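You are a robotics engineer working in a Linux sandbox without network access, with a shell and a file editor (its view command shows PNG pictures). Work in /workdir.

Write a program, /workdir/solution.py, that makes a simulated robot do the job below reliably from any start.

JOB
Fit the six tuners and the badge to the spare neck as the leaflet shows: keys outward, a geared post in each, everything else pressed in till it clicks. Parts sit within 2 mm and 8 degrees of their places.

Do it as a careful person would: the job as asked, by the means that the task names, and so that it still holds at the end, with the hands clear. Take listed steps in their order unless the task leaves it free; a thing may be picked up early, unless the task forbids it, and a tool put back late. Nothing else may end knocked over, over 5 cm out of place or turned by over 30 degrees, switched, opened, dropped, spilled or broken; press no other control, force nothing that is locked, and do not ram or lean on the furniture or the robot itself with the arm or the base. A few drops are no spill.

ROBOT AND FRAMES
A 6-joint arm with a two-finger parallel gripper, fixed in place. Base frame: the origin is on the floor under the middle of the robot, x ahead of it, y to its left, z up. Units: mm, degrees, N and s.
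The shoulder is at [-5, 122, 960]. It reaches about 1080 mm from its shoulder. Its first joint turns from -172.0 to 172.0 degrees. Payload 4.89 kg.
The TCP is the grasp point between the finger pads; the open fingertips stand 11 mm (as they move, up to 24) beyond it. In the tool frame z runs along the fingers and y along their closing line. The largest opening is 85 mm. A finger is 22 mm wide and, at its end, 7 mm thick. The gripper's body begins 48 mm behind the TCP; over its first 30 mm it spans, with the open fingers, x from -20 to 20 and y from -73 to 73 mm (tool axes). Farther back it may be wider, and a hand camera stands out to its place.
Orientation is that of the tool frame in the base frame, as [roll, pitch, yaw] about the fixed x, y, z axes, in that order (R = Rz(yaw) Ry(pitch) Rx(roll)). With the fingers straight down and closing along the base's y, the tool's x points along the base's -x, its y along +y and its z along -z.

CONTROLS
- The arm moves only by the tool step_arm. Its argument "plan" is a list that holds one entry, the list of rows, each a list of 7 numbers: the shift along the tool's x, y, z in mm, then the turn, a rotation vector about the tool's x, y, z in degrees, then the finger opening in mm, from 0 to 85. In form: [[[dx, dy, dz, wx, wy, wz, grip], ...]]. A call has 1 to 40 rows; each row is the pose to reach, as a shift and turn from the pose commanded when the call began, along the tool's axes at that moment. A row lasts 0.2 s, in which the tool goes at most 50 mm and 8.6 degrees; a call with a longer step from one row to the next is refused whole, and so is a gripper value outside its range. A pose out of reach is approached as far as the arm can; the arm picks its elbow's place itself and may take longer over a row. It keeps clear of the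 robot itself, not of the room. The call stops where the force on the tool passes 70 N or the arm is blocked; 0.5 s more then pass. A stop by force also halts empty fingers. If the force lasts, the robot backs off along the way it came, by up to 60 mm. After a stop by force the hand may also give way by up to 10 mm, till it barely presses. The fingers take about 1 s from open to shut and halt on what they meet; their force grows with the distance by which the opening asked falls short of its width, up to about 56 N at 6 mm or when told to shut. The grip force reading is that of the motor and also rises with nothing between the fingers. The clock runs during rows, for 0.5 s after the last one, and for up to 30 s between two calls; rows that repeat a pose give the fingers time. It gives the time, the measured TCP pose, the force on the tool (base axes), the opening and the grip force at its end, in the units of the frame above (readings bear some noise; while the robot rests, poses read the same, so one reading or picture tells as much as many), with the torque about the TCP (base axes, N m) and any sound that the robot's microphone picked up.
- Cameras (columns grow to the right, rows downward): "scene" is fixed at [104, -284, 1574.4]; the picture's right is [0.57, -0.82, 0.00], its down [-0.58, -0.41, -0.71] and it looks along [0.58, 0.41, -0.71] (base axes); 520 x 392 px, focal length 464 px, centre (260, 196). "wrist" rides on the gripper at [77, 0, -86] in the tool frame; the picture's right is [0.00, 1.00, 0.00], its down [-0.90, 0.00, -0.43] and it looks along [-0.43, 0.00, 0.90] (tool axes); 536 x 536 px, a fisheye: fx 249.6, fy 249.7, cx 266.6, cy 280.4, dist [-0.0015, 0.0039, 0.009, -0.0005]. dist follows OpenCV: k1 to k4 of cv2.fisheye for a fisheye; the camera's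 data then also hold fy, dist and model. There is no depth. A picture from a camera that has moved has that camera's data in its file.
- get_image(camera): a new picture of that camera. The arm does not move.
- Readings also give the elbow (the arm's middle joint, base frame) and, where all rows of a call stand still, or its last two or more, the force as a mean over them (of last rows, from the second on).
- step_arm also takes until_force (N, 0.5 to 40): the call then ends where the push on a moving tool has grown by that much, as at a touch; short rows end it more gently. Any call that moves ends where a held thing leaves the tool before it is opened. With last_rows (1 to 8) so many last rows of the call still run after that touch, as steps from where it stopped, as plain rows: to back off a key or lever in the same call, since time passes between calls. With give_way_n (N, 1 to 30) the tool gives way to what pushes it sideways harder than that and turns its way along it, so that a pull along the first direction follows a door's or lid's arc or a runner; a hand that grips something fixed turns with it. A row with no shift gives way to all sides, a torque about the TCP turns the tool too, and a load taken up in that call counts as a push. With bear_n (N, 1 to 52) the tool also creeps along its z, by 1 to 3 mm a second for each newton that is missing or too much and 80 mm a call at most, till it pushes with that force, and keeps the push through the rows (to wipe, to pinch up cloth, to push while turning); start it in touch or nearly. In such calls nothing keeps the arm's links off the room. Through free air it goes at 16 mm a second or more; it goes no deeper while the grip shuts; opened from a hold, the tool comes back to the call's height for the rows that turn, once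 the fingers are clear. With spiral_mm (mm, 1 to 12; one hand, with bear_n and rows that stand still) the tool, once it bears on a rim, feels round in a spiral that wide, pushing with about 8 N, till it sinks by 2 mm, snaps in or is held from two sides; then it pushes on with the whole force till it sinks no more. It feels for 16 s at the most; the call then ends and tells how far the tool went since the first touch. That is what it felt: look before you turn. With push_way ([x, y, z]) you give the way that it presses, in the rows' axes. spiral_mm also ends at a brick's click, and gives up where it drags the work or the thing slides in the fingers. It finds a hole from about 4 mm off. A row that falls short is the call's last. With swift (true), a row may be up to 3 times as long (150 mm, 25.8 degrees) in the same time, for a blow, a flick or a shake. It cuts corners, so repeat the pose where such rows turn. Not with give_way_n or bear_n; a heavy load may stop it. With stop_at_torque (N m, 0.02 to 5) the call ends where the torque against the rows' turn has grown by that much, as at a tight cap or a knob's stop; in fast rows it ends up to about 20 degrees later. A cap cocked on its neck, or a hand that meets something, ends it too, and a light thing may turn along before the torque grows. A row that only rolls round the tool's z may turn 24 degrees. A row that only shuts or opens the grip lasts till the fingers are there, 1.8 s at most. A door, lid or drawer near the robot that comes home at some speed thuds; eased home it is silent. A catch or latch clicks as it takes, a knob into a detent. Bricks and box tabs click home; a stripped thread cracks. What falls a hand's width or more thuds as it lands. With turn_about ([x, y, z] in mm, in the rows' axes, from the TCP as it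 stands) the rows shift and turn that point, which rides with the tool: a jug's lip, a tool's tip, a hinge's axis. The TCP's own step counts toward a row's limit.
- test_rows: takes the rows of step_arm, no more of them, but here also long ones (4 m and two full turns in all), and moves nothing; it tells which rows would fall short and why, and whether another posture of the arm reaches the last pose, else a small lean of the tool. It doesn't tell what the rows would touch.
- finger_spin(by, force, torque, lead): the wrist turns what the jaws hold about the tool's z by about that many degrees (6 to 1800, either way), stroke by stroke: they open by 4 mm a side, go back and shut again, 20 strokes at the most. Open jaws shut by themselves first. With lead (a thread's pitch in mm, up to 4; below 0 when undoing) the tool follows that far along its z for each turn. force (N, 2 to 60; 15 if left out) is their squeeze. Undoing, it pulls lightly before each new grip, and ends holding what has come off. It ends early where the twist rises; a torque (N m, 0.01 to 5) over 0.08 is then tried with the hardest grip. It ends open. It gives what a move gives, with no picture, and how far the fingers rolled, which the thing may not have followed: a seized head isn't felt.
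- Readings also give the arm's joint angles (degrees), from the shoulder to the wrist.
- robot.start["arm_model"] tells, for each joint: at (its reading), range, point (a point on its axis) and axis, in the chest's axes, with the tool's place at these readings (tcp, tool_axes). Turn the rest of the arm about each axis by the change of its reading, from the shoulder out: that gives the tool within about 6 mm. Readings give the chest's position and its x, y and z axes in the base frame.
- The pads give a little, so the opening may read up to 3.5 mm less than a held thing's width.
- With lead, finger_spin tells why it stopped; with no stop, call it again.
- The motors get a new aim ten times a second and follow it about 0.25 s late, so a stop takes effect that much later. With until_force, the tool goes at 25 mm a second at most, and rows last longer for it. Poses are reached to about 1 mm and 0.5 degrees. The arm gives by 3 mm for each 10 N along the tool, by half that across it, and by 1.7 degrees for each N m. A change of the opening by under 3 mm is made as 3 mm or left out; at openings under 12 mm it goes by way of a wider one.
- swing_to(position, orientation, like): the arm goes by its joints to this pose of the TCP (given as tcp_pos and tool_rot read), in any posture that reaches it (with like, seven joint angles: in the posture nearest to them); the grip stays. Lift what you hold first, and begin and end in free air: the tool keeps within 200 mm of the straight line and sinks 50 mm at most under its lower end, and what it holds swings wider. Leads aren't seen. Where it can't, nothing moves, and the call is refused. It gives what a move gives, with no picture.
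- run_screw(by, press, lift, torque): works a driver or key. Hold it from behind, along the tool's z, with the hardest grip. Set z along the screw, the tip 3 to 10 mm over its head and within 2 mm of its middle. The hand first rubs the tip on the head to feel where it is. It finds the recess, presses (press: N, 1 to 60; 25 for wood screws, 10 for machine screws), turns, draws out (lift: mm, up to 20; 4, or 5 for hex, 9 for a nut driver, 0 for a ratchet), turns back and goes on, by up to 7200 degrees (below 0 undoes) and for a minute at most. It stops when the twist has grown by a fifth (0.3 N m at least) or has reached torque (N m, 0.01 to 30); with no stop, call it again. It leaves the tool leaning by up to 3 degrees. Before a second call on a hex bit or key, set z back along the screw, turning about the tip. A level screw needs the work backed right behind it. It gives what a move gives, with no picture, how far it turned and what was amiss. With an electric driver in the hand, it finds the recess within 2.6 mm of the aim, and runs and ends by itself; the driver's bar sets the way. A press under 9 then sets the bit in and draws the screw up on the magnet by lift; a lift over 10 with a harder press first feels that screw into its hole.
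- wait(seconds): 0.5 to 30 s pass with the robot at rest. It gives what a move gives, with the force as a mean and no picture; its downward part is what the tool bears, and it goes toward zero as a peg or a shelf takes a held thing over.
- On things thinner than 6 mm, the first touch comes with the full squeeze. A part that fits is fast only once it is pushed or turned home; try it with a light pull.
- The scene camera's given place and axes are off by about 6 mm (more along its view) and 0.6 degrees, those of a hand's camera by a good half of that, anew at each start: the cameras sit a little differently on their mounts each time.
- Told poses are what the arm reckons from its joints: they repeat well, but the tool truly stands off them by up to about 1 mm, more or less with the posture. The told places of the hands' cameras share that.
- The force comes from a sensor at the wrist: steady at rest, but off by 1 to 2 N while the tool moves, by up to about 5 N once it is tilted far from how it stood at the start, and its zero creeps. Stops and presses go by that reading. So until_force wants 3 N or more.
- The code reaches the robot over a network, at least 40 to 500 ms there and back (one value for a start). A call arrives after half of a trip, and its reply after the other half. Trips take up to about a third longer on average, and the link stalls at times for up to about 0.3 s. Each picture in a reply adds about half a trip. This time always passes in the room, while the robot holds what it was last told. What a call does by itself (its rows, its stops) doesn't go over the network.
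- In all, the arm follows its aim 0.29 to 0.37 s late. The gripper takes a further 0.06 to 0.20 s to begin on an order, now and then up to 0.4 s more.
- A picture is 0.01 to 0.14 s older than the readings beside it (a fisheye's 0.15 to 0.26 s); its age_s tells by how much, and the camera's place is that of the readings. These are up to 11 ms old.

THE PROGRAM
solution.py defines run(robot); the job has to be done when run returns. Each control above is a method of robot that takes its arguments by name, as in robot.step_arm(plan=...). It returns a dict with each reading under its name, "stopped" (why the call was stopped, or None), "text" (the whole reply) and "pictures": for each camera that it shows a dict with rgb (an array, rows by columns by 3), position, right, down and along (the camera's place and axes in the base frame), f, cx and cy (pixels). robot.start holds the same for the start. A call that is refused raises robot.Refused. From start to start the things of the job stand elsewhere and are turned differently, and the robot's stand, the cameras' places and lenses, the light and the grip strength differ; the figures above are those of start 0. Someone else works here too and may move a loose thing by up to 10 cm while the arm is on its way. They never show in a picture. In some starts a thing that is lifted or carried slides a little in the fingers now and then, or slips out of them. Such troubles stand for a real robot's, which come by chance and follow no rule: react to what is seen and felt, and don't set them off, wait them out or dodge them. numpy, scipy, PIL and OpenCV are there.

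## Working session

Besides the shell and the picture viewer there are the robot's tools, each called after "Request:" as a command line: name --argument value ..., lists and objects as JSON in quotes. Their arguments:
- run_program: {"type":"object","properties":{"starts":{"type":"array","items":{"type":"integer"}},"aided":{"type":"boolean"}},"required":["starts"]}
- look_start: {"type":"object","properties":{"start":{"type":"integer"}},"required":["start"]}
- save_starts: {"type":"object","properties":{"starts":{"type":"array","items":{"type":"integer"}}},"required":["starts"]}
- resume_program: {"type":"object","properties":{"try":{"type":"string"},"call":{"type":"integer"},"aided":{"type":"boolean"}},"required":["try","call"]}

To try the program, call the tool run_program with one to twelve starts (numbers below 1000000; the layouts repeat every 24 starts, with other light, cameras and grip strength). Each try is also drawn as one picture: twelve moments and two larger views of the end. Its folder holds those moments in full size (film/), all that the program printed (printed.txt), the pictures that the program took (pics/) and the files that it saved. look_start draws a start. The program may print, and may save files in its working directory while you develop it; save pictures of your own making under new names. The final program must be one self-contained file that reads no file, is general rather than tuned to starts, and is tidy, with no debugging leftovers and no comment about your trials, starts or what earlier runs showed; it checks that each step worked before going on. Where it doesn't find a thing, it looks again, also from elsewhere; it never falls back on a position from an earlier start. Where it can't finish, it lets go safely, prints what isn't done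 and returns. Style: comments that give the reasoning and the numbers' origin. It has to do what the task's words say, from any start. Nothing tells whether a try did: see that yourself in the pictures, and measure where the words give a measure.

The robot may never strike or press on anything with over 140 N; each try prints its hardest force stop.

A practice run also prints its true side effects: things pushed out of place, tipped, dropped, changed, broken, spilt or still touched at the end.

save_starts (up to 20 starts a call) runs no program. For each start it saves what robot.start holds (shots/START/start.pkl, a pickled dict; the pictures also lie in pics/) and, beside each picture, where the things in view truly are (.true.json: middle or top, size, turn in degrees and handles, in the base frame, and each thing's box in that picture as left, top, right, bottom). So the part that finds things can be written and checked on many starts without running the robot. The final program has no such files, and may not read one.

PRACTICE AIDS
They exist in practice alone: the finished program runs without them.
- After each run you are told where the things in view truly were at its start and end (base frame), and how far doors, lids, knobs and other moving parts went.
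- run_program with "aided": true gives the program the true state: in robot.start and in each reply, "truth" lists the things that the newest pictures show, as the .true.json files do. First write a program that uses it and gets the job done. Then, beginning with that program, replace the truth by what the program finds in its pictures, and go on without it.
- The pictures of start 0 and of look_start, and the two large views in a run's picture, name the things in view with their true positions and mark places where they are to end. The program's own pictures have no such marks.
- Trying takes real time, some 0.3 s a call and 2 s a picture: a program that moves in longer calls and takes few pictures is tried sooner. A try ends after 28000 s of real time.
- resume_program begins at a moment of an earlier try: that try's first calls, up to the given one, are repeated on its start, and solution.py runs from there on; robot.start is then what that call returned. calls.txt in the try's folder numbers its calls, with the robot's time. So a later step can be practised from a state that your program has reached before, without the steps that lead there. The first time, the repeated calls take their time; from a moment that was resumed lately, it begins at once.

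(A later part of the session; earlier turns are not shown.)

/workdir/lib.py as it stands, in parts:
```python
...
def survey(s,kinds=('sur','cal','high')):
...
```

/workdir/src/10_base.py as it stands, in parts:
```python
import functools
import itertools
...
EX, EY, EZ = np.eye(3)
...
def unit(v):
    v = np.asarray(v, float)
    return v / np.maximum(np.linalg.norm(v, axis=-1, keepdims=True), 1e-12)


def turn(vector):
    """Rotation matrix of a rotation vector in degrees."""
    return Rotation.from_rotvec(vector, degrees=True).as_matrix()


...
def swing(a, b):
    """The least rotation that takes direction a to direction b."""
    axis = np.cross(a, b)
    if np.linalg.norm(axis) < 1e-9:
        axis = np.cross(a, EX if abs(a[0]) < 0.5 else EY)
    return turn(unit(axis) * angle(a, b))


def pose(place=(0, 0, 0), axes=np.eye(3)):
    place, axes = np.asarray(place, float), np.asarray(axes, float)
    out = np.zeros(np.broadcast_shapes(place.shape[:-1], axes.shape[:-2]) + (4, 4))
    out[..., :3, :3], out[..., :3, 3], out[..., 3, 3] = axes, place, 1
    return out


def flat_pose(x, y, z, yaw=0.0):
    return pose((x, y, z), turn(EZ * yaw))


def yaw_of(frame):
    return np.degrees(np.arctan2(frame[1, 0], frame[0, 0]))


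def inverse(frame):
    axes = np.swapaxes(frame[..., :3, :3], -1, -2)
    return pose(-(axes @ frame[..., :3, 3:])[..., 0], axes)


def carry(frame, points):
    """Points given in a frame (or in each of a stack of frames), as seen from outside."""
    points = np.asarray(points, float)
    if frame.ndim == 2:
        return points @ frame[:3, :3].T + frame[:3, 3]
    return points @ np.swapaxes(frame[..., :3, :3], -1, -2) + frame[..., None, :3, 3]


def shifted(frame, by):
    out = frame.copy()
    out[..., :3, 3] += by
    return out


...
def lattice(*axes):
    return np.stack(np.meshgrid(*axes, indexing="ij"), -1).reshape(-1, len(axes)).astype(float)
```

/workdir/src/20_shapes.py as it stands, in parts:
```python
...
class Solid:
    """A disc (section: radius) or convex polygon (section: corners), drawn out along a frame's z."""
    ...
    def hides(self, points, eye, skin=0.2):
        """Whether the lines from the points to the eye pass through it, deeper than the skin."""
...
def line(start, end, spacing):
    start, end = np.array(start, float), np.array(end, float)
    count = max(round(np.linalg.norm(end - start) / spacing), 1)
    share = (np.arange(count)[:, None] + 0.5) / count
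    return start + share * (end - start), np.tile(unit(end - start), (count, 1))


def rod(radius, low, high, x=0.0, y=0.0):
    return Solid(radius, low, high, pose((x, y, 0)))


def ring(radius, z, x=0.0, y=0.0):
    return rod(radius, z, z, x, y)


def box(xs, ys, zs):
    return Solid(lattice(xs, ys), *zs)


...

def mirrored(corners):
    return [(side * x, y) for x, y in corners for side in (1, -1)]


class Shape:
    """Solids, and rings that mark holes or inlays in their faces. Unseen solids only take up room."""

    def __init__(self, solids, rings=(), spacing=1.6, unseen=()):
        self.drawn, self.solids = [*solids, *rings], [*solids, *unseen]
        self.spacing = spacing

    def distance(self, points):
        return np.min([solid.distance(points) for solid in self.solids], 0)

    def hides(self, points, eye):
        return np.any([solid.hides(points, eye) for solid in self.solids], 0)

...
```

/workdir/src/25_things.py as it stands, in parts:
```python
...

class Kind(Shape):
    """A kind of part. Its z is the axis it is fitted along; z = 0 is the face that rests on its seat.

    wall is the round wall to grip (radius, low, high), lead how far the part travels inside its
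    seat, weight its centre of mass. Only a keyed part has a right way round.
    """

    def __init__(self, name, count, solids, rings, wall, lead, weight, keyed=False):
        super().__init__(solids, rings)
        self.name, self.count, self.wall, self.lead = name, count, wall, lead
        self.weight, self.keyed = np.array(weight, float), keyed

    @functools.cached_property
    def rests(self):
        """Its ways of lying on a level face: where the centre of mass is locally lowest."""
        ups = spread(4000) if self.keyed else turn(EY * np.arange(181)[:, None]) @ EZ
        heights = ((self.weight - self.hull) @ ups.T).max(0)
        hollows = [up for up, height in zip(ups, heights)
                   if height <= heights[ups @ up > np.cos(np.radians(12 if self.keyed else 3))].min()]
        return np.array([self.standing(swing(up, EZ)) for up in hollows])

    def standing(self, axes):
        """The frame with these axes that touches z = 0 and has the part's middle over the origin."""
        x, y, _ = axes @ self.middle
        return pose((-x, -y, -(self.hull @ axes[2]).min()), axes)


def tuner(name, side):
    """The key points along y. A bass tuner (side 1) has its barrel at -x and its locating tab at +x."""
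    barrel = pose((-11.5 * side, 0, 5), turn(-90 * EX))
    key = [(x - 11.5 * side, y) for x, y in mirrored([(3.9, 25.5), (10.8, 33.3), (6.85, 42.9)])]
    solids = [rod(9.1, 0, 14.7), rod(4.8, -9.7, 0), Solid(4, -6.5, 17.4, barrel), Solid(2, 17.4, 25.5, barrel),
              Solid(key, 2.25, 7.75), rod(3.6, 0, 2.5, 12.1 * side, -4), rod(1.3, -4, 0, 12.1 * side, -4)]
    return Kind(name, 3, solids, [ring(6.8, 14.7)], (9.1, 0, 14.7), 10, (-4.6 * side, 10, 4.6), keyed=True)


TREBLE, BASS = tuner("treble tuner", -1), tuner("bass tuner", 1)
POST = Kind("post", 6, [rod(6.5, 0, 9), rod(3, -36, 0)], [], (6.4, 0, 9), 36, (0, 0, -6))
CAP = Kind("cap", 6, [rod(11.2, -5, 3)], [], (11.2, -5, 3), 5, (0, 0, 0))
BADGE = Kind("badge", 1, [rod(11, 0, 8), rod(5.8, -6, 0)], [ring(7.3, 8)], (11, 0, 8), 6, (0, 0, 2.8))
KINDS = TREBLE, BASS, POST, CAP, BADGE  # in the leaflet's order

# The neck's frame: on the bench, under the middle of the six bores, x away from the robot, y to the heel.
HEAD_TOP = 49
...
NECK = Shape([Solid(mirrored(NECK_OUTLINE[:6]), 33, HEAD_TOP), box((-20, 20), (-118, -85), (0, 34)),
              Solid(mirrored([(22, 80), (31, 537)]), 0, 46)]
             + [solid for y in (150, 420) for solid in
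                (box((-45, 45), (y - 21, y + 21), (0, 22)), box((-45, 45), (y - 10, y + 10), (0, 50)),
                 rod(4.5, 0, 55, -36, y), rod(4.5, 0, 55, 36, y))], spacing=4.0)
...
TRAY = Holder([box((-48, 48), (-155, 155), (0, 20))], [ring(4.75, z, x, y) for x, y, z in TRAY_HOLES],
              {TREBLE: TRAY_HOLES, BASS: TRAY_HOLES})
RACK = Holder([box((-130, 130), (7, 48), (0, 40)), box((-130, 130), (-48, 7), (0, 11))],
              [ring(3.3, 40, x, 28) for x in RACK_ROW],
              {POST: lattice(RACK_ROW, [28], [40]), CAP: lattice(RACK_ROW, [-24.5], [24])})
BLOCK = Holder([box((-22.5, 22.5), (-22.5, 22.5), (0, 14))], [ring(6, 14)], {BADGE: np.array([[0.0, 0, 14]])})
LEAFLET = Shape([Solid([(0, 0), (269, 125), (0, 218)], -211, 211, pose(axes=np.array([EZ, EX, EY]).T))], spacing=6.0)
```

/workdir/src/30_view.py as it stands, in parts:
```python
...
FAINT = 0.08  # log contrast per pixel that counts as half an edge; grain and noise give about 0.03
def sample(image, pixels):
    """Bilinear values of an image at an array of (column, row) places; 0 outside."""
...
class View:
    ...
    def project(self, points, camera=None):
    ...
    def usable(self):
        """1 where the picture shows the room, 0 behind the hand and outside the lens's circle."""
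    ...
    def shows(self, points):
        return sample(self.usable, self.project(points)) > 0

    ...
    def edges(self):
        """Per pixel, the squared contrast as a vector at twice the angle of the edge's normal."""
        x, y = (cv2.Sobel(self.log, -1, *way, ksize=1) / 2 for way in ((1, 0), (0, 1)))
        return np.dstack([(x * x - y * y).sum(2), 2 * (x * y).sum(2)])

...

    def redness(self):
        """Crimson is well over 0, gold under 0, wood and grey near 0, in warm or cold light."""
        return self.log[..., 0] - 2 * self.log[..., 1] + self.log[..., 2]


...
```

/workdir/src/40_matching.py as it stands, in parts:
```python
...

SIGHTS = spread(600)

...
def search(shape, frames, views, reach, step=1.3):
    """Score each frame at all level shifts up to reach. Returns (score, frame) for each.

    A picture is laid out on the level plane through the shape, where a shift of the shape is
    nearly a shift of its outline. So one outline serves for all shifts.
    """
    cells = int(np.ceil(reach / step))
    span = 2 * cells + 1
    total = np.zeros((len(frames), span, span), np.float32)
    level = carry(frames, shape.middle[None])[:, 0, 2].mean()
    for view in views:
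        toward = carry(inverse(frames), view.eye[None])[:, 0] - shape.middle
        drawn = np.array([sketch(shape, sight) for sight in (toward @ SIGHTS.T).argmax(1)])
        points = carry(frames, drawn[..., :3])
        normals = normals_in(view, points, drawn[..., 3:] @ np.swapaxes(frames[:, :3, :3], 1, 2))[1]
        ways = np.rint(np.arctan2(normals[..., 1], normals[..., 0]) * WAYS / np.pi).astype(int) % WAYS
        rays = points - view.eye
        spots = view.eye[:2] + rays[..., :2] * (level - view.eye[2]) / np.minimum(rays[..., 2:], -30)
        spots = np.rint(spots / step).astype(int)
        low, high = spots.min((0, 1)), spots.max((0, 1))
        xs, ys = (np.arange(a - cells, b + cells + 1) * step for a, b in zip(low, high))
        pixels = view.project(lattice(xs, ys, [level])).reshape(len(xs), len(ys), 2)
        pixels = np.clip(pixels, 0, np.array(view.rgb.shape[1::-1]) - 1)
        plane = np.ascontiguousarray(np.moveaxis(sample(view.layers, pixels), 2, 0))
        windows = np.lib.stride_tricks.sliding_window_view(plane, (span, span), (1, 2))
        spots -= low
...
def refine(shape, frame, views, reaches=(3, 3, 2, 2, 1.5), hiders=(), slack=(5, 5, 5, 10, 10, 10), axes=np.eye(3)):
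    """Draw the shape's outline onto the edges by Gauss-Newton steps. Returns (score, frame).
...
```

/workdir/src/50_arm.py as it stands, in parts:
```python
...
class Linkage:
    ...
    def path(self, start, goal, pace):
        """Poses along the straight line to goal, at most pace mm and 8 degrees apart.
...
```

View /workdir/v/a.png

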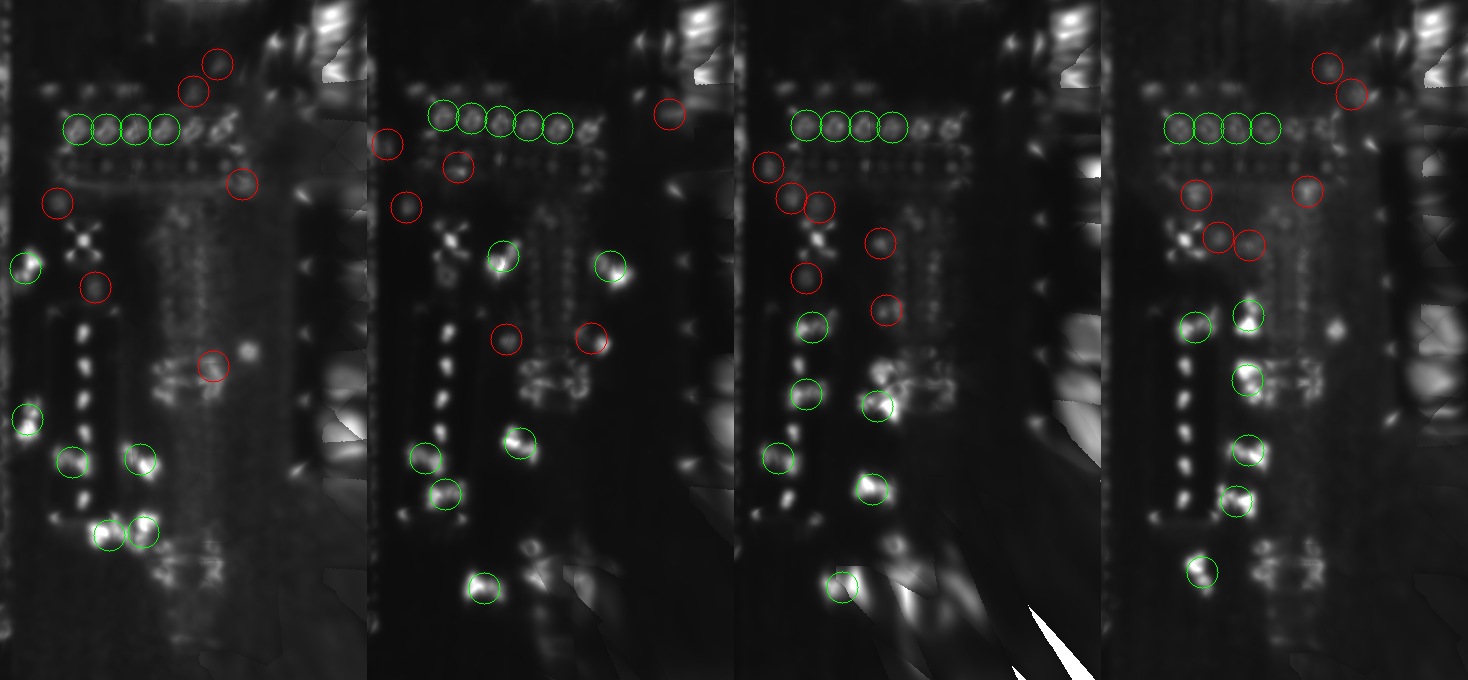

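```bash
cd /workdir; python3 - <<'E'
s=open('src/25_things.py').read()
a=s.index('class Kind'); b=s.index("# The neck's frame")
s=s[:a]+'''class Kind(Shape):
    """A kind of part. Its z is the axis it is fitted along; z = 0 is the face that rests on its seat.

    wall is the round wall to grip (radius, low, high) and lead how far the part travels inside
    its seat. ups tells which of its directions points up in each way it can lie on a level face.
    Only a keyed part has a right way round.
    """

    def __init__(self, name, count, solids, rings, wall, lead, ups, keyed=False):
        super().__init__(solids, rings)
        self.name, self.count, self.wall, self.lead = name, count, wall, lead
        self.ups, self.keyed = unit(ups), keyed

    def lying(self, up):
        """Its frames all the way round with this direction up, on z = 0, the middle over the origin."""
        # 7.5 degrees move no point of a part by more than twice the blur of an edge.
        yaws = np.arange(0, 360, 7.5 if self.keyed or abs(up[2]) < 0.999 else 360)
        axes = turn(EZ * yaws[:, None]) @ swing(up, EZ)
        places = -axes @ self.middle
        places[:, 2] = -(self.hull @ up).min()
        return pose(places, axes)


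def tuner(name, side):
    """The key points along y. A bass tuner (side 1) has its barrel at -x and its locating tab at +x."""
    barrel = pose((-11.5 * side, 0, 5), turn(-90 * EX))
    key = [(x - 11.5 * side, y) for x, y in mirrored([(3.9, 25.5), (10.8, 33.3), (6.85, 42.9)])]
    solids = [rod(9.1, 0, 14.7), rod(4.8, -9.7, 0), Solid(4, -6.5, 17.4, barrel), Solid(2, 17.4, 25.5, barrel),
              Solid(key, 2.25, 7.75), rod(3.6, 0, 2.5, 12.1 * side, -4), rod(1.3, -4, 0, 12.1 * side, -4)]
    # The faces of its convex hull on which it balances.
    ups = np.array([(0.33, -0.14, 0.93), (0.72, 0.13, 0.68), (0.07, -0.27, 0.96), (-0.69, -0.35, 0.64),
                    (-0.88, -0.34, -0.33), (0.03, -0.18, -0.98), (0.17, 0.98, 0)]) * (side, 1, 1)
    return Kind(name, 3, solids, [ring(6.8, 14.7)], (9.1, 0, 14.7), 10, ups, keyed=True)


TREBLE, BASS = tuner("treble tuner", -1), tuner("bass tuner", 1)
POST = Kind("post", 6, [rod(6.5, 0, 9), rod(3, -36, 0)], [], (6.4, 0, 9), 36, [EZ, (1, 0, 0.09), -EZ])
CAP = Kind("cap", 6, [rod(11.2, -5, 3)], [ring(9.2, -5)], (11.2, -5, 3), 5, [EZ, -EZ, EX])
BADGE = Kind("badge", 1, [rod(11, 0, 8), rod(5.8, -6, 0)], [ring(7.3, 8)], (11, 0, 8), 6,
             [EZ, (0.74, 0, 0.67), -EZ, EX])
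KINDS = TREBLE, BASS, POST, CAP, BADGE  # in the leaflet's order

'''+s[b:]
s+='''# What the hand must stay out of: the bench itself, the drum sampler with its leads and its sign
# beside the neck's tip, the walls behind and to the left, and the cupboard in that corner.
BENCH_TOP = box((-268, 425), (-1000, 690), (-40, 0))
SURROUNDINGS = Shape([
    box((-42, 104), (-700, -422), (0, 80)),
    Solid([(0, 125), (85, 120), (345, 283), (345, 312), (0, 312)], -700, -266, pose(axes=np.array([EZ, EX, EY]).T)),
    box((440, 600), (-1000, 900), (-700, 1500)), box((-1500, 600), (685, 900), (-700, 1500)),
    box((-1500, -415), (490, 900), (-700, 1500))], spacing=60.0)
'''
open('src/25_things.py','w').write(s)
s=open('src/40_matching.py').read()
s=s.replace("    level = carry(frames, shape.middle[None])[:, 0, 2].mean()\n","")
s=s.replace("        rays = points - view.eye\n","        rays, level = points - view.eye, np.median(points[..., 2])\n")
open('src/40_matching.py','w').write(s)
s=open('src/30_view.py').read()
s=s.replace('''    def redness(''','''    @functools.cached_property
    def busy(self):
        """How densely strong edges run in more than one way, as they do on a tuner."""
        size = np.hypot(self.edges[..., 0], self.edges[..., 1])[..., None]
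        weight = self.usable[..., None] / (size + 4 * FAINT ** 2)
        mean = cv2.GaussianBlur(np.dstack([size, self.edges]) * weight, (0, 0), 6)
        return mean[..., 0] - np.hypot(mean[..., 1], mean[..., 2])

    def redness(''')
open('src/30_view.py','w').write(s)
E
cat > src/60_bench.py <<'E'


# ---------------------------------------------------------------- what stands where

@dataclasses.dataclass(eq=False)
class Thing:
    shape: Shape
    frame: np.ndarray
    score: float = 0.0

    @property
    def middle(self):
        return carry(self.frame, self.shape.middle)

    def distance(self, points):
        return self.shape.distance(carry(inverse(self.frame), points))

    def overlaps(self, other, depth=2.0):
        return (np.linalg.norm(self.middle - other.middle) < 60 or not isinstance(other.shape, Kind)) and (
            other.distance(carry(self.frame, self.shape.surface)).min() < -depth)


class Bench:
    """The neck, the holders and the parts, as last seen."""

    # Where to begin the search for each, in the neck's frame.
    USUAL = {TRAY: (-155, 200), RACK: (-55, -200), BLOCK: (-155, -60), LEAFLET: (175, 60)}

    def __init__(self, frame):
        self.frame = frame
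        self.neck = Thing(NECK, frame)
        self.fixtures, self.loose, self.fitted = {}, [], []

    def hiders(self, near, but=None):
        things = [self.neck, *self.fixtures.values(), *self.fitted]
        return [(t.shape, t.frame) for t in things if t is not but and t.distance(near) < 70]

    def best_views(self, views, point, count):
        """The nearest views that show this point."""
        hiders = self.hiders(point)
        chosen = []
        for view in sorted(views, key=lambda view: np.linalg.norm(view.eye - point)):
            if len(chosen) == count or np.linalg.norm(view.eye - point) > 420:
                break
            if view.shows(point + 12 * np.array([EX, -EX, EY, -EY])).all() and not any(
                    shape.hides(carry(inverse(frame), point[None]), carry(inverse(frame), view.eye))[0]
                    for shape, frame in hiders):
                chosen.append(view)
        return chosen

    def find_fixtures(self, views):
        """Returns whether all of them were seen."""
        self.fixtures, found = {}, {}
        for shape, usual in self.USUAL.items():
            tries = []
            for x, y in lattice([-80, 0, 80], [-80, 0, 80]) + usual:
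                frames = self.frame @ np.array([flat_pose(x, y, 0, yaw) for yaw in np.arange(-15, 15.1, 1.5)])
                near = self.best_views(views, carry(self.frame, (x, y, 60)), 6)
                if near:
                    scores, frames = search(shape, frames, near, 42, 2.0)
                    tries.append((scores.max(), frames[scores.argmax()]))
            fits = []
            for _, frame in sorted(tries, key=lambda one: -one[0])[:3]:
                near = self.best_views(views, frame[:3, 3] + 60 * EZ, 8)
                scores, frames = search(shape, frame @ np.array([flat_pose(0, 0, 0, yaw) for yaw in range(-3, 4)]),
                                        near, 12)
                fits.append(refine(shape, frames[scores.argmax()], near, (5, 4, 3, 2, 2), slack=LEVEL))
            score, frame = max(fits, key=lambda one: one[0], default=(0, None))
            if score > 0.15:
                found[shape] = Thing(shape, frame, score)
        self.fixtures = found
        return len(found) == len(self.USUAL)

    def floors(self, spot):
        """The heights on which a part may lie near this spot of the bench."""
        heights = {0}
        for thing in (self.neck, *self.fixtures.values()):
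            if thing.shape is not LEAFLET:
                for solid in thing.shape.solids[:3]:
                    if solid.distance(carry(inverse(thing.frame), spot + EZ * solid.high)) < 12:
                        heights.add(solid.high)
        return sorted(heights)

    def free(self, spots):
        """Whether these spots of the bench lie outside the leaflet, the sign and the sampler."""
        big = [Thing(SURROUNDINGS, self.frame)] + [t for t in self.fixtures.values() if t.shape is LEAFLET]
        return np.min([thing.distance(spots + 10 * EZ) for thing in big], 0) > -10

    def busy_spots(self, views, grid, count):
        total = weight = 1e-9
        points = grid + 12 * EZ
        for view in views:
            pixels = view.project(points)
            share = sample(view.usable, pixels) * (200 / np.linalg.norm(points - view.eye, axis=-1)) ** 6
            total, weight = total + share * np.log(sample(view.busy, pixels) + 0.02), weight + share
        busy = ndimage.gaussian_filter(np.exp(total / weight) * (weight > 0.01) * self.free(grid), 3)
        peaks = busy == ndimage.maximum_filter(busy, 7)
        return grid[peaks][np.argsort(-busy[peaks])[:count]]

    def guesses(self, kind, views, spots, reach, ups):
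        """Coarse matches of a kind of part in the holders' sockets and lying near these spots."""
        lying = np.concatenate([kind.lying(up) for up in ups])
        upright = pose(axes=kind.lying(EZ)[:, :3, :3])
        trials = [(shifted(lying, spot + EZ * floor), reach) for spot in spots for floor in self.floors(spot)]
        for holder in self.fixtures.values():
            for socket in getattr(holder.shape, "sockets", {}).get(kind, ()):
                socket = carry(holder.frame, socket)
                if np.linalg.norm(spots - socket, axis=1).min() < reach + 50:
                    trials.append((shifted(upright, socket), 4))
        found = []
        for frames, reach in trials:
            top = carry(frames[0], kind.middle) + 8 * EZ
            near = self.best_views(views, top, 4)
            if len(near) >= 2:
                scores, frames = search(kind, frames, near, reach)
                found += [Thing(kind, frames[k], scores[k]) for k in np.argsort(-scores)[:2]]
        return found

    def fit(self, thing, views, count=5):
        near = self.best_views(views, thing.middle + 8 * EZ, count)
        if len(near) < 2:
            return Thing(thing.shape, thing.frame)
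        score, frame = refine(thing.shape, thing.frame, near, hiders=self.hiders(thing.middle, thing),
                              slack=(4, 4, 2, 10, 10, 10))
        return Thing(thing.shape, frame, score)
E
sed -i 's/^import functools/import dataclasses\nimport functools/' src/10_base.py
sed -i 's/^SIGHTS = spread(600)/SIGHTS = spread(600)\nLEVEL = 8, 8, 0.1, 0.01, 0.01, 5  # the slack of a thing that stands flat on the bench/' src/40_matching.py
cat > t_fix.py <<'E'
from lib import *
out={}
for s in range(24):
    t0=time.time(); F,V,T=survey(s,('sur','high')); B=Bench(shifted(F,[0,0,-49])); ok=B.find_fixtures(V)
    print(s,ok,*[f'{t.score:.2f} {carry(inverse(B.frame),t.frame[:3,3])[:2].round()} {yaw_of(t.frame)-yaw_of(F):.0f} |' for t in B.fixtures.values()],'%.0fs'%(time.time()-t0))
    out[s]=[t.frame for t in B.fixtures.values()]
pickle.dump(out,open('FX.pkl','wb'))
E
python3 t_fix.py
```

```text
0 True 0.76 [-155.  201.] -0 | 0.69 [ -55. -202.] -0 | 0.68 [-155.  -60.] -0 | 0.75 [171.  79.] 1 | 9s
1 True 0.78 [-155.  200.] 0 | 0.73 [ -51. -225.] -2 | 0.77 [-155.  -60.] 0 | 0.75 [161.  62.] -9 | 10s
2 True 0.78 [-176.  179.] 0 | 0.66 [ -80. -216.] -4 | 0.76 [-155.  -60.] -0 | 0.66 [163.  88.] -8 | 7s
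3 True 0.62 [-156.  199.] 0 | 0.64 [ -35. -220.] 2 | 0.59 [-155.  -60.] 0 | 0.27 [154.  51.] -4 | 7s
4 True 0.52 [-159.  202.] -4 | 0.57 [ -91. -198.] -4 | 0.55 [-156.  -60.] -0 | 0.22 [147.  61.] -3 | 8s
5 True 0.72 [-152.  176.] 1 | 0.71 [ -55. -202.] -0 | 0.71 [-155.  -60.] -0 | 0.78 [182.  47.] 8 | 11s
6 True 0.61 [-154.  201.] -0 | 0.63 [-100. -205.] -0 | 0.62 [-155.  -59.] 0 | 0.18 [214.  86.] -9 | 6s
7 True 0.58 [-154.  200.] -0 | 0.66 [ -50. -209.] -1 | 0.65 [-155.  -60.] -0 | 0.30 [236. 123.] -0 | 7s
8 True 0.75 [-156.  200.] 0 | 0.67 [ -55. -203.] -0 | 0.71 [-155.  -60.] 0 | 0.25 [151.  -4.] -5 | 10s
9 True 0.69 [-184.  154.] 4 | 0.58 [ -52. -172.] 2 | 0.67 [-155.  -59.] -0 | 0.42 [165.  43.] 17 | 9s
10 True 0.84 [-155.  200.] 0 | 0.70 [ -48. -216.] 4 | 0.76 [-155.  -60.] 0 | 0.80 [169.  79.] 12 | 9s
11 True 0.71 [-155.  200.] -0 | 0.66 [ -51. -215.] 3 | 0.70 [-155.  -60.] -0 | 0.24 [117.  60.] 4 | 11s
12 True 0.74 [-156.  200.] 0 | 0.65 [ -58. -189.] 4 | 0.72 [-155.  -60.] -0 | 0.68 [166.  29.] 15 | 8s
13 True 0.56 [-154.  174.] -2 | 0.59 [ -83. -173.] -2 | 0.52 [-155.  -59.] -0 | 0.68 [174.  84.] 1 | 8s
14 True 0.84 [-150.  209.] 0 | 0.74 [ -42. -191.] -0 | 0.78 [-155.  -60.] 0 | 0.41 [218. 118.] -2 | 6s
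15 True 0.58 [-169.  199.] 5 | 0.60 [ -60. -210.] 7 | 0.59 [-155.  -59.] -0 | 0.67 [194.  72.] -3 | 6s
16 True 0.61 [-154.  201.] -0 | 0.61 [ -51. -186.] -5 | 0.58 [-155.  -59.] -0 | 0.61 [195. 103.] -4 | 5s
17 True 0.50 [-191.  198.] 4 | 0.46 [ -65. -206.] 1 | 0.38 [-156.  -62.] 0 | 0.61 [176.   9.] -0 | 6s
18 True 0.76 [-154.  200.] -0 | 0.68 [ -56. -203.] -0 | 0.72 [-155.  -60.] -0 | 0.49 [176.  98.] 3 | 6s
19 False 0.70 [-154.  200.] -0 | 0.62 [ -55. -202.] -0 | 0.65 [-155.  -60.] 0 | 6s
20 True 0.71 [-155.  200.] 0 | 0.68 [ -47. -220.] 1 | 0.71 [-155.  -60.] 0 | 0.22 [116.  83.] 0 | 6s
21 True 0.82 [-156.  200.] 0 | 0.66 [ -68. -200.] -5 | 0.76 [-155.  -60.] 0 | 0.76 [186.  60.] -2 | 7s
22 True 0.71 [-146.  210.] -0 | 0.69 [ -79. -207.] -1 | 0.70 [-155.  -60.] -0 | 0.40 [118.  56.] -7 | 6s
23 True 0.67 [-156.  200.] 0 | 0.57 [ -65. -215.] -5 | 0.64 [-155.  -61.] -0 | 0.69 [164.  73.] -9 | 7s
```

```bash
cd /workdir; python3 - <<'E'
s=open('src/20_shapes.py').read()
s=s.replace('''def rod(''','''class Stroke:
    """A straight edge on its own."""

    def __init__(self, start, end):
        self.ends = start, end

    def edges(self, eye, spacing):
        return line(*self.ends, spacing)


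def rod(''',1)
s=s.replace('''"""Solids, and rings that mark holes or inlays in their faces. Unseen solids only take up room."""

    def __init__(self, solids, rings=(), spacing=1.6, unseen=()):
        self.drawn, self.solids = [*solids, *rings], [*solids, *unseen]''','''"""Solids, and marks such as the rims of holes. Unseen solids only take up room."""

    def __init__(self, solids, marks=(), spacing=1.6, unseen=()):
        self.drawn, self.solids = [*solids, *marks], [*solids, *unseen]''')
s=s.replace('''def mirrored(''','''def leaning_profile(corners, low, high):
    """A polygon in (z, x), drawn out along y."""
    return Solid(corners, low, high, pose(axes=np.array([EZ, EX, EY]).T))


def mirrored(''',1)
open('src/20_shapes.py','w').write(s)
s=open('src/25_things.py').read()
s=s.replace('''LEAFLET = Shape([Solid([(0, 0), (269, 125), (0, 218)], -211, 211, pose(axes=np.array([EZ, EX, EY]).T))], spacing=6.0)''','''# The leaflet is an A3 tent card. It is found by its foot, the only part that every view shows.
LEAFLET = Shape([], [Stroke((0, -211, 0), (0, 211, 0))] + [Stroke((0, y, 0), (28, y, 60)) for y in (-211, 211)],
                4.0, [leaning_profile([(0, 0), (272, 127), (0, 218)], -211, 211)])''')
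s=s.replace('''Solid([(0, 125), (85, 120), (345, 283), (345, 312), (0, 312)], -700, -266, pose(axes=np.array([EZ, EX, EY]).T)),''','''leaning_profile([(0, 125), (85, 120), (345, 283), (345, 312), (0, 312)], -700, -266),''')
s=s.replace("rings","marks")
open('src/25_things.py','w').write(s)
s=open('src/60_bench.py').read()
s=s.replace("np.arange(-15, 15.1, 1.5)","np.arange(-24, 24.1, 1.5)").replace("(x, y, 60)), 6)","(x, y, 10)), 8)").replace("frame[:3, 3] + 60 * EZ, 8)","frame[:3, 3] + 10 * EZ, 8)")
open('src/60_bench.py','w').write(s)
E
python3 t_fix.py | awk -F'|' '{print substr($1,1,14),substr($2,1,6),substr($3,1,6),$4,$5}'
```

```text
0 True 0.75 [-  0.66   0.68   0.85 [171.  79.] 1   6s
1 True 0.77 [-  0.67   0.79   0.89 [161.  62.] -9   5s
2 True 0.78 [-  0.67   0.76   0.91 [164.  99.] -8   4s
3 True 0.62 [-  0.56   0.59   0.87 [144.  50.] -4   5s
4 True 0.46 [-  0.57   0.55   0.62 [135.  60.] -3   5s
5 True 0.69 [-  0.69   0.71   0.88 [182.  47.] 8   5s
6 True 0.60 [-  0.62   0.63   0.72 [136. 119.] -6   5s
7 True 0.57 [-  0.66   0.67   0.78 [222. 111.] 0   5s
8 True 0.75 [-  0.66   0.71   0.87 [141.   3.] -4   5s
9 True 0.62 [-  0.55   0.66   0.87 [164.  39.] 17   5s
10 True 0.84 [  0.70   0.76   0.89 [169.  79.] 12   5s
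11 True 0.68 [  0.63   0.69   0.78 [123.  61.] 4   5s
12 True 0.72 [  0.64   0.72   0.86 [168.  22.] 15   5s
13 True 0.51 [  0.54   0.53   0.73 [173.  85.] 1   5s
14 True 0.84 [  0.70   0.77   0.88 [204. 107.] -2   5s
15 True 0.53 [  0.57   0.58   0.72 [194.  72.] -3   6s
16 True 0.61 [  0.56   0.56   0.85 [195. 113.] -4   4s
17 True 0.46 [  0.47   0.39   0.76 [175.  10.] -0   4s
18 True 0.72 [  0.67   0.73   0.73 [176. 114.] 2   5s
19 True 0.68 [  0.60   0.63   0.73 [144.  80.] 3   5s
20 True 0.72 [  0.63   0.71   0.86 [121.  92.] 0   5s
21 True 0.82 [  0.64   0.77   0.85 [186.  60.] -2   5s
22 True 0.71 [  0.68   0.70   0.84 [120.  54.] -6   4s
23 True 0.65 [  0.55   0.65   0.82 [164.  73.] -9   5s
```

```bash
cd /workdir; cat > t_parts.py <<'E'
from lib import *
import os
FX=pickle.load(open('FX.pkl','rb'))
def nm(t):
    for k in KINDS:
        if k.name in t['name'] and 'holder' not in t['name']: return k
def one(s):
    t0=time.time(); F,V,T=survey(s,('sur','cal')); B=Bench(shifted(F,[0,0,-49])); B.fixtures={sh:Thing(sh,f) for sh,f in zip(B.USUAL,FX[s])}
    xs=np.arange(-270,270,3.); ys=np.arange(-420,600,3.); grid=carry(B.frame,lattice(xs,ys,[0])).reshape(len(xs),len(ys),3)
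    tiles=grid[6::13,6::13].reshape(-1,3); tiles=tiles[B.free(tiles)]
    busy=B.busy_spots(V,grid,24); res=[]; ts=[]
    for k in KINDS:
        t1=time.time()
        G=B.guesses(k,V,busy,15,k.ups[:2]) if k.keyed else B.guesses(k,V,tiles,21,k.ups[:1])
        G.sort(key=lambda t:-t.score); keep=[]
        for g in G:
            if sum(np.linalg.norm(g.middle-h.middle)<10 for h in keep)<(2 if k.keyed else 1): keep.append(g)
            if len(keep)>=(20 if k.keyed else k.count+8): break
        for g in keep:
            f=B.fit(g,V); tr=[t for t in T if nm(t) is k and np.linalg.norm(f.middle-t['centre'])<4]
            res.append((k.name,g.score,f.score,f.frame,tr[0] if tr else None))
        ts.append(round(time.time()-t1))
    pickle.dump((res,T,B.frame),open(f'/tmp/det{s}.pkl','wb'))
    o=f'{s} {ts}'
    for k in KINDS:
        R=sorted([r for r in res if r[0]==k.name],key=lambda r:-r[2]); seen=[]; txt=''
        for r in R:
            c=carry(r[3],k.middle)
            if any(np.linalg.norm(c-d)<8 for d in seen): continue
            seen.append(c)
            if len(seen)<=k.count+1 or r[4]: txt+=f" {r[2]*100:.0f}{'' if r[4] else '?'}"
        o+=f' |{txt}'
    return o
if __name__=='__main__':
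    from multiprocessing import Pool
    with Pool(2) as p:
        for o in p.imap(one,eval(sys.argv[1])): print(o,flush=True)
E
export OMP_NUM_THREADS=1 OPENBLAS_NUM_THREADS=1; time python3 t_parts.py 'range(24)'
```

```text
0 [5, 4, 3, 3, 3] | 67 55 46 44? | 61 59 49 35? | 62 60 58 55 54 43 31? | 68? 52? 49? 48 47 46 44 | 60? 45?
1 [5, 4, 3, 3, 3] | 71 60 43 36? | 62 62 55 37? | 60 59 58 57 54 49 41? | 67 67 64 63 62? 61? 60? | 52? 47?
2 [4, 3, 3, 3, 3] | 62 58 52 40? | 59 56 53 34? | 69 57 51 49 44 43 32? | 68 67 66? 66? 65 63 59? | 50? 49?
3 [5, 3, 3, 3, 3] | 54 52 50 33? | 56 54 50 33? | 59 54 48 48 45 33 27? | 69? 58? 58 56 55 53 52 | 56? 41?
4 [4, 3, 3, 3, 2] | 53 50 49 37? | 52 51 48 35? | 59 58 57 45 44 36 33? | 68? 55 54 54 50 48 47 | 54? 46?
5 [5, 3, 3, 4, 3] | 65 61 60 43? | 62 60 55 40? | 55 51 50 49 48 48 34? | 68? 68? 67 67 65 64 60? | 58? 50?
6 [4, 4, 3, 3, 3] | 55 55 44? 44 | 60 51 50 31? | 56 49 48 46 43 39 32? | 67? 63 59 59 57 57 54 | 56? 45?
7 [4, 3, 3, 3, 3] | 66 56 49 40? | 60 58 52 29? | 57 51 47 47 44 37 31? | 71? 67? 65? 64 64 62 60 | 69? 49?
8 [4, 3, 3, 3, 3] | 57 54 48? 37? 32 | 64 61 53 43? | 66 53 53 52 52 44 31? | 76? 68 67 67 63? 62 60? | 58? 49?
9 [4, 3, 3, 3, 2] | 64 59 55 38? | 56 52 33? 32? | 57 50 45 43 41? 39 38 | 62? 60? 59 59? 58 55 52 | 55? 49?
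10 [4, 3, 3, 3, 3] | 68 62 55 33? | 68 67 60 40? | 54 51 49 49 46 44 32? | 77? 76 75 75 73 73? 73? | 69? 57?
11 [4, 3, 3, 3, 3] | 63 55 49 39? | 59 59 54 38? | 56 55 53 48 46 44 38? | 67 64 64? 61 58 58 58 | 63 50?
12 [4, 3, 3, 3, 2] | 65 58 58 34? | 61 56 46 37? | 52 50 50 45 43 29? 27? | 72 71 69 69? 69? 68 62? | 59? 51?
13 [4, 3, 3, 2, 3] | 60 52 52 37? | 57 52 46 38? | 42 39 39 38 35 33 27? | 74? 57 56 55 55 54 53? | 55? 42?
14 [4, 3, 4, 3, 3] | 66 56 52 52? | 67 67 56 37? | 60 56 55 51 46 46 34? | 76? 75 73? 73 62? 60 59 | 60? 56?
15 [4, 3, 3, 3, 3] | 55 50 48 38? | 50 46 46 33? | 50 48 45 43 35 33? 27? | 54? 52 52 51 51? 49 47 | 43? 41?
16 [3, 3, 3, 3, 2] | 60 47 45 27? | 49 47 36 35? | 55 52 48 46 44 40 31? | 62? 62 60 60 60? 57 52? | 46? 45?
17 [3, 3, 3, 2, 2] | 48 46? 37 36 | 51 41 40 32? | 52 43 32 31 28 28? 26? 26 | 48? 43 43? 39? 39? 39 38 35 | 42? 38?
18 [4, 3, 3, 3, 3] | 68 53 47 42? | 66 63 53 38? | 61 56 55 51 51 48 34? | 73? 72? 70 56 54 53? 52 | 54? 53?
19 [4, 3, 3, 3, 3] | 57 48 43 37? | 61 55 54 28? | 64 60 56 49 48 47 29? | 61? 60? 59? 55 53 49 46 | 52? 45?
20 [4, 4, 3, 3, 2] | 59 59 56 35? | 57 55 53 40? | 62 55 54 53 52 52 34? | 76? 59? 57? 55 54 52 52 | 75? 44?
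21 [4, 3, 4, 3, 3] | 60 55 47 44? | 64 60 54 41? | 66 65 60 53 50 48 36? | 66? 60? 59 58 58 57 56 | 60? 43?
22 [3, 3, 3, 3, 3] | 57 55 54 39? | 58 56 47 38? | 57 52 51 50 49 44 30? | 65? 65 64 62? 60? 60 59 | 59? 46?
23 [4, 3, 3, 3, 2] | 69 57 49 36? | 53 52 47? 42 | 62 47 46 46 45 41 35? | 61? 58? 57 57 55 54? 52 | 46? 44?
real	3m31.589s
user	6m50.899s
sys	0m3.057s
```

```bash
cd /workdir; wc -l src/*.py; ls /tmp/det*.pkl | wc -l; cat > /tmp/a.py <<'E'
import sys; sys.path.insert(0,'/workdir')
from lib import *
K={k.name:k for k in KINDS}
def colour(t,V,B):
    o=[]
    for v in B.best_views(V,t.middle+8*EZ,5):
        P=t.shape.surface; P=carry(t.frame,P[~t.shape.hides(P,carry(inverse(t.frame),v.eye))]); P=t.middle+(P-t.middle)*.8
        c=sample(v.log,v.project(P)); o.append(np.median(np.c_[c[:,1]-c[:,2],c[:,0]-c[:,1]],0))
    return np.median(o,0)
for s in range(24):
    res,T,Fr=pickle.load(open(f'/tmp/det{s}.pkl','rb')); F,V,_=survey(s,('sur','cal')); B=Bench(Fr)
    ths=sorted([(Thing(K[r[0]],r[3],r[2]),r[4]) for r in res],key=lambda x:-x[0].score); keep=[]
    for t,tr in ths:
        if not any(t.overlaps(u,3) for u,_ in keep): keep.append((t,tr))
    o=f'{s}'
    for k in KINDS:
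        o+=' |'
        for t,tr in [x for x in keep if x[0].shape is k][:k.count+1]:
            if k.keyed or k is POST: o+=f" {t.score*100:.0f}{'' if tr else '?'}"
            else: c=colour(t,V,B); o+=f" {t.score*100:.0f}/{100*(c[0]-c[1]):.0f}"
    print(o)
E
python3 /tmp/a.py
```

```text
   88 src/10_base.py
  183 src/20_shapes.py
   89 src/25_things.py
   97 src/30_view.py
  108 src/40_matching.py
  141 src/50_arm.py
  125 src/60_bench.py
  831 total
24
0 | 67 67 55 52 | 61 61 59 57 | 62 60 58 55 54 43 31? | 68/4 52/27 49/28 48/29 47/31 46/30 44/29 | 60/4 37/29
1 | 71 60 60 59 | 62 62 62 60 | 60 59 58 57 54 49 41? | 67/46 67/40 64/46 63/43 62/39 61/2 60/37 | 52/2 47/40
2 | 62 61 58 58 | 59 56 56 53 | 69 57 51 49 44 43 32? | 68/26 67/26 66/24 66/24 65/25 63/26 59/-1 | 50/26 49/26
3 | 54 52 52 50 | 56 54 54 53 | 59 54 48 48 45 33 27? | 69/-1 58/25 58/25 56/24 55/26 53/25 52/25 | 56/-1 41/25
4 | 53 50 49 48 | 52 51 50 50 | 59 58 57 45 44 36 33? | 68/2 55/28 54/28 54/28 50/26 48/29 47/29 | 54/2 42/28
5 | 65 64 61 61 | 62 62 60 60 | 55 51 50 49 48 48 34? | 68/27 68/28 67/28 67/29 65/28 64/29 60/3 | 50/27 50/28
6 | 55 55 55 44 | 60 60 51 51 | 56 49 48 46 43 39 32? | 67/1 63/25 59/25 59/26 57/25 57/25 54/26 | 45/25 44/27
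7 | 66 65 56 56 | 60 59 58 58 | 57 51 47 47 44 37 31? | 71/-1 67/25 65/24 64/26 64/26 62/26 60/25 | 69/-0 49/25
8 | 57 56 54 52 | 64 61 61 61 | 66 53 53 52 52 44 31? | 76/2 68/25 67/24 67/24 63/24 62/24 60/25 | 58/2 49/25
9 | 64 64 59 58 | 56 55 52 52 | 57 50 45 43 41? 39 38 | 62/19 60/21 59/22 59/-3 58/21 55/22 52/22 | 49/21 45/21
10 | 68 68 62 61 | 68 68 67 67 | 54 51 49 49 46 44 32? | 77/31 76/32 75/31 75/31 73/31 73/4 73/31 | 69/4 57/32
11 | 63 63 55 49 | 59 59 59 58 | 56 55 53 48 46 44 38? | 67/27 64/28 64/4 61/27 58/28 58/29 58/29 | 63/4 50/28
12 | 65 61 58 58 | 61 56 56 48 | 52 50 50 45 43 29? 27? | 72/22 71/23 69/23 69/23 69/23 68/21 62/2 | 51/22 51/23
13 | 60 59 52 52 | 57 56 52 52 | 42 39 39 38 35 33 27? | 74/-4 57/20 56/21 55/21 55/21 54/21 53/21 | 55/-4 42/20
14 | 66 66 56 52 | 67 67 67 56 | 60 56 55 51 46 46 34? | 76/25 75/26 73/24 73/27 62/2 60/27 59/27 | 56/27 56/26
15 | 55 50 50 48 | 50 46 46 45 | 50 48 45 43 35 33? 27? | 54/25 52/29 52/26 51/27 51/0 49/27 47/26 | 40/25 40/0
16 | 60 59 47 45 | 49 48 47 46 | 55 52 48 46 44 40 31? | 62/25 62/25 60/25 60/25 60/24 57/25 52/17 | 46/25 45/25
17 | 48 47 46? 37 | 51 50? 41 37 | 52 43 32 31 28 28? 26 | 48/28 43/28 43/2 39/16 39/28 39/26 38/28 | 33/28 32/28
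18 | 68 68 53 53 | 66 63 62 53 | 61 56 55 51 51 48 34? | 73/22 72/22 70/23 56/25 54/25 53/-0 52/25 | 54/22 53/22
19 | 57 55 48 45 | 61 61 55 54 | 64 60 56 49 48 47 29? | 61/5 60/30 59/32 55/32 53/31 49/31 46/31 | 45/30 44/31
20 | 59 59 58 56 | 57 57 55 55 | 62 55 54 53 52 52 34? | 76/2 59/26 57/26 55/27 54/26 52/26 52/28 | 75/2 44/26
21 | 60 58 55 55 | 64 64 60 54 | 66 65 60 53 50 48 36? | 66/3 60/30 59/31 58/32 58/29 57/31 56/30 | 60/3 43/31
22 | 57 55 55 54 | 58 56 56 55 | 57 52 51 50 49 44 28? | 65/-1 65/25 64/24 62/24 60/24 60/25 59/24 | 46/25 46/24
23 | 69 69 57 57 | 53 52 52 48 | 62 47 46 46 45 41 35? | 61/22 58/21 57/21 57/22 55/21 54/1 52/21 | 44/22 44/21
```

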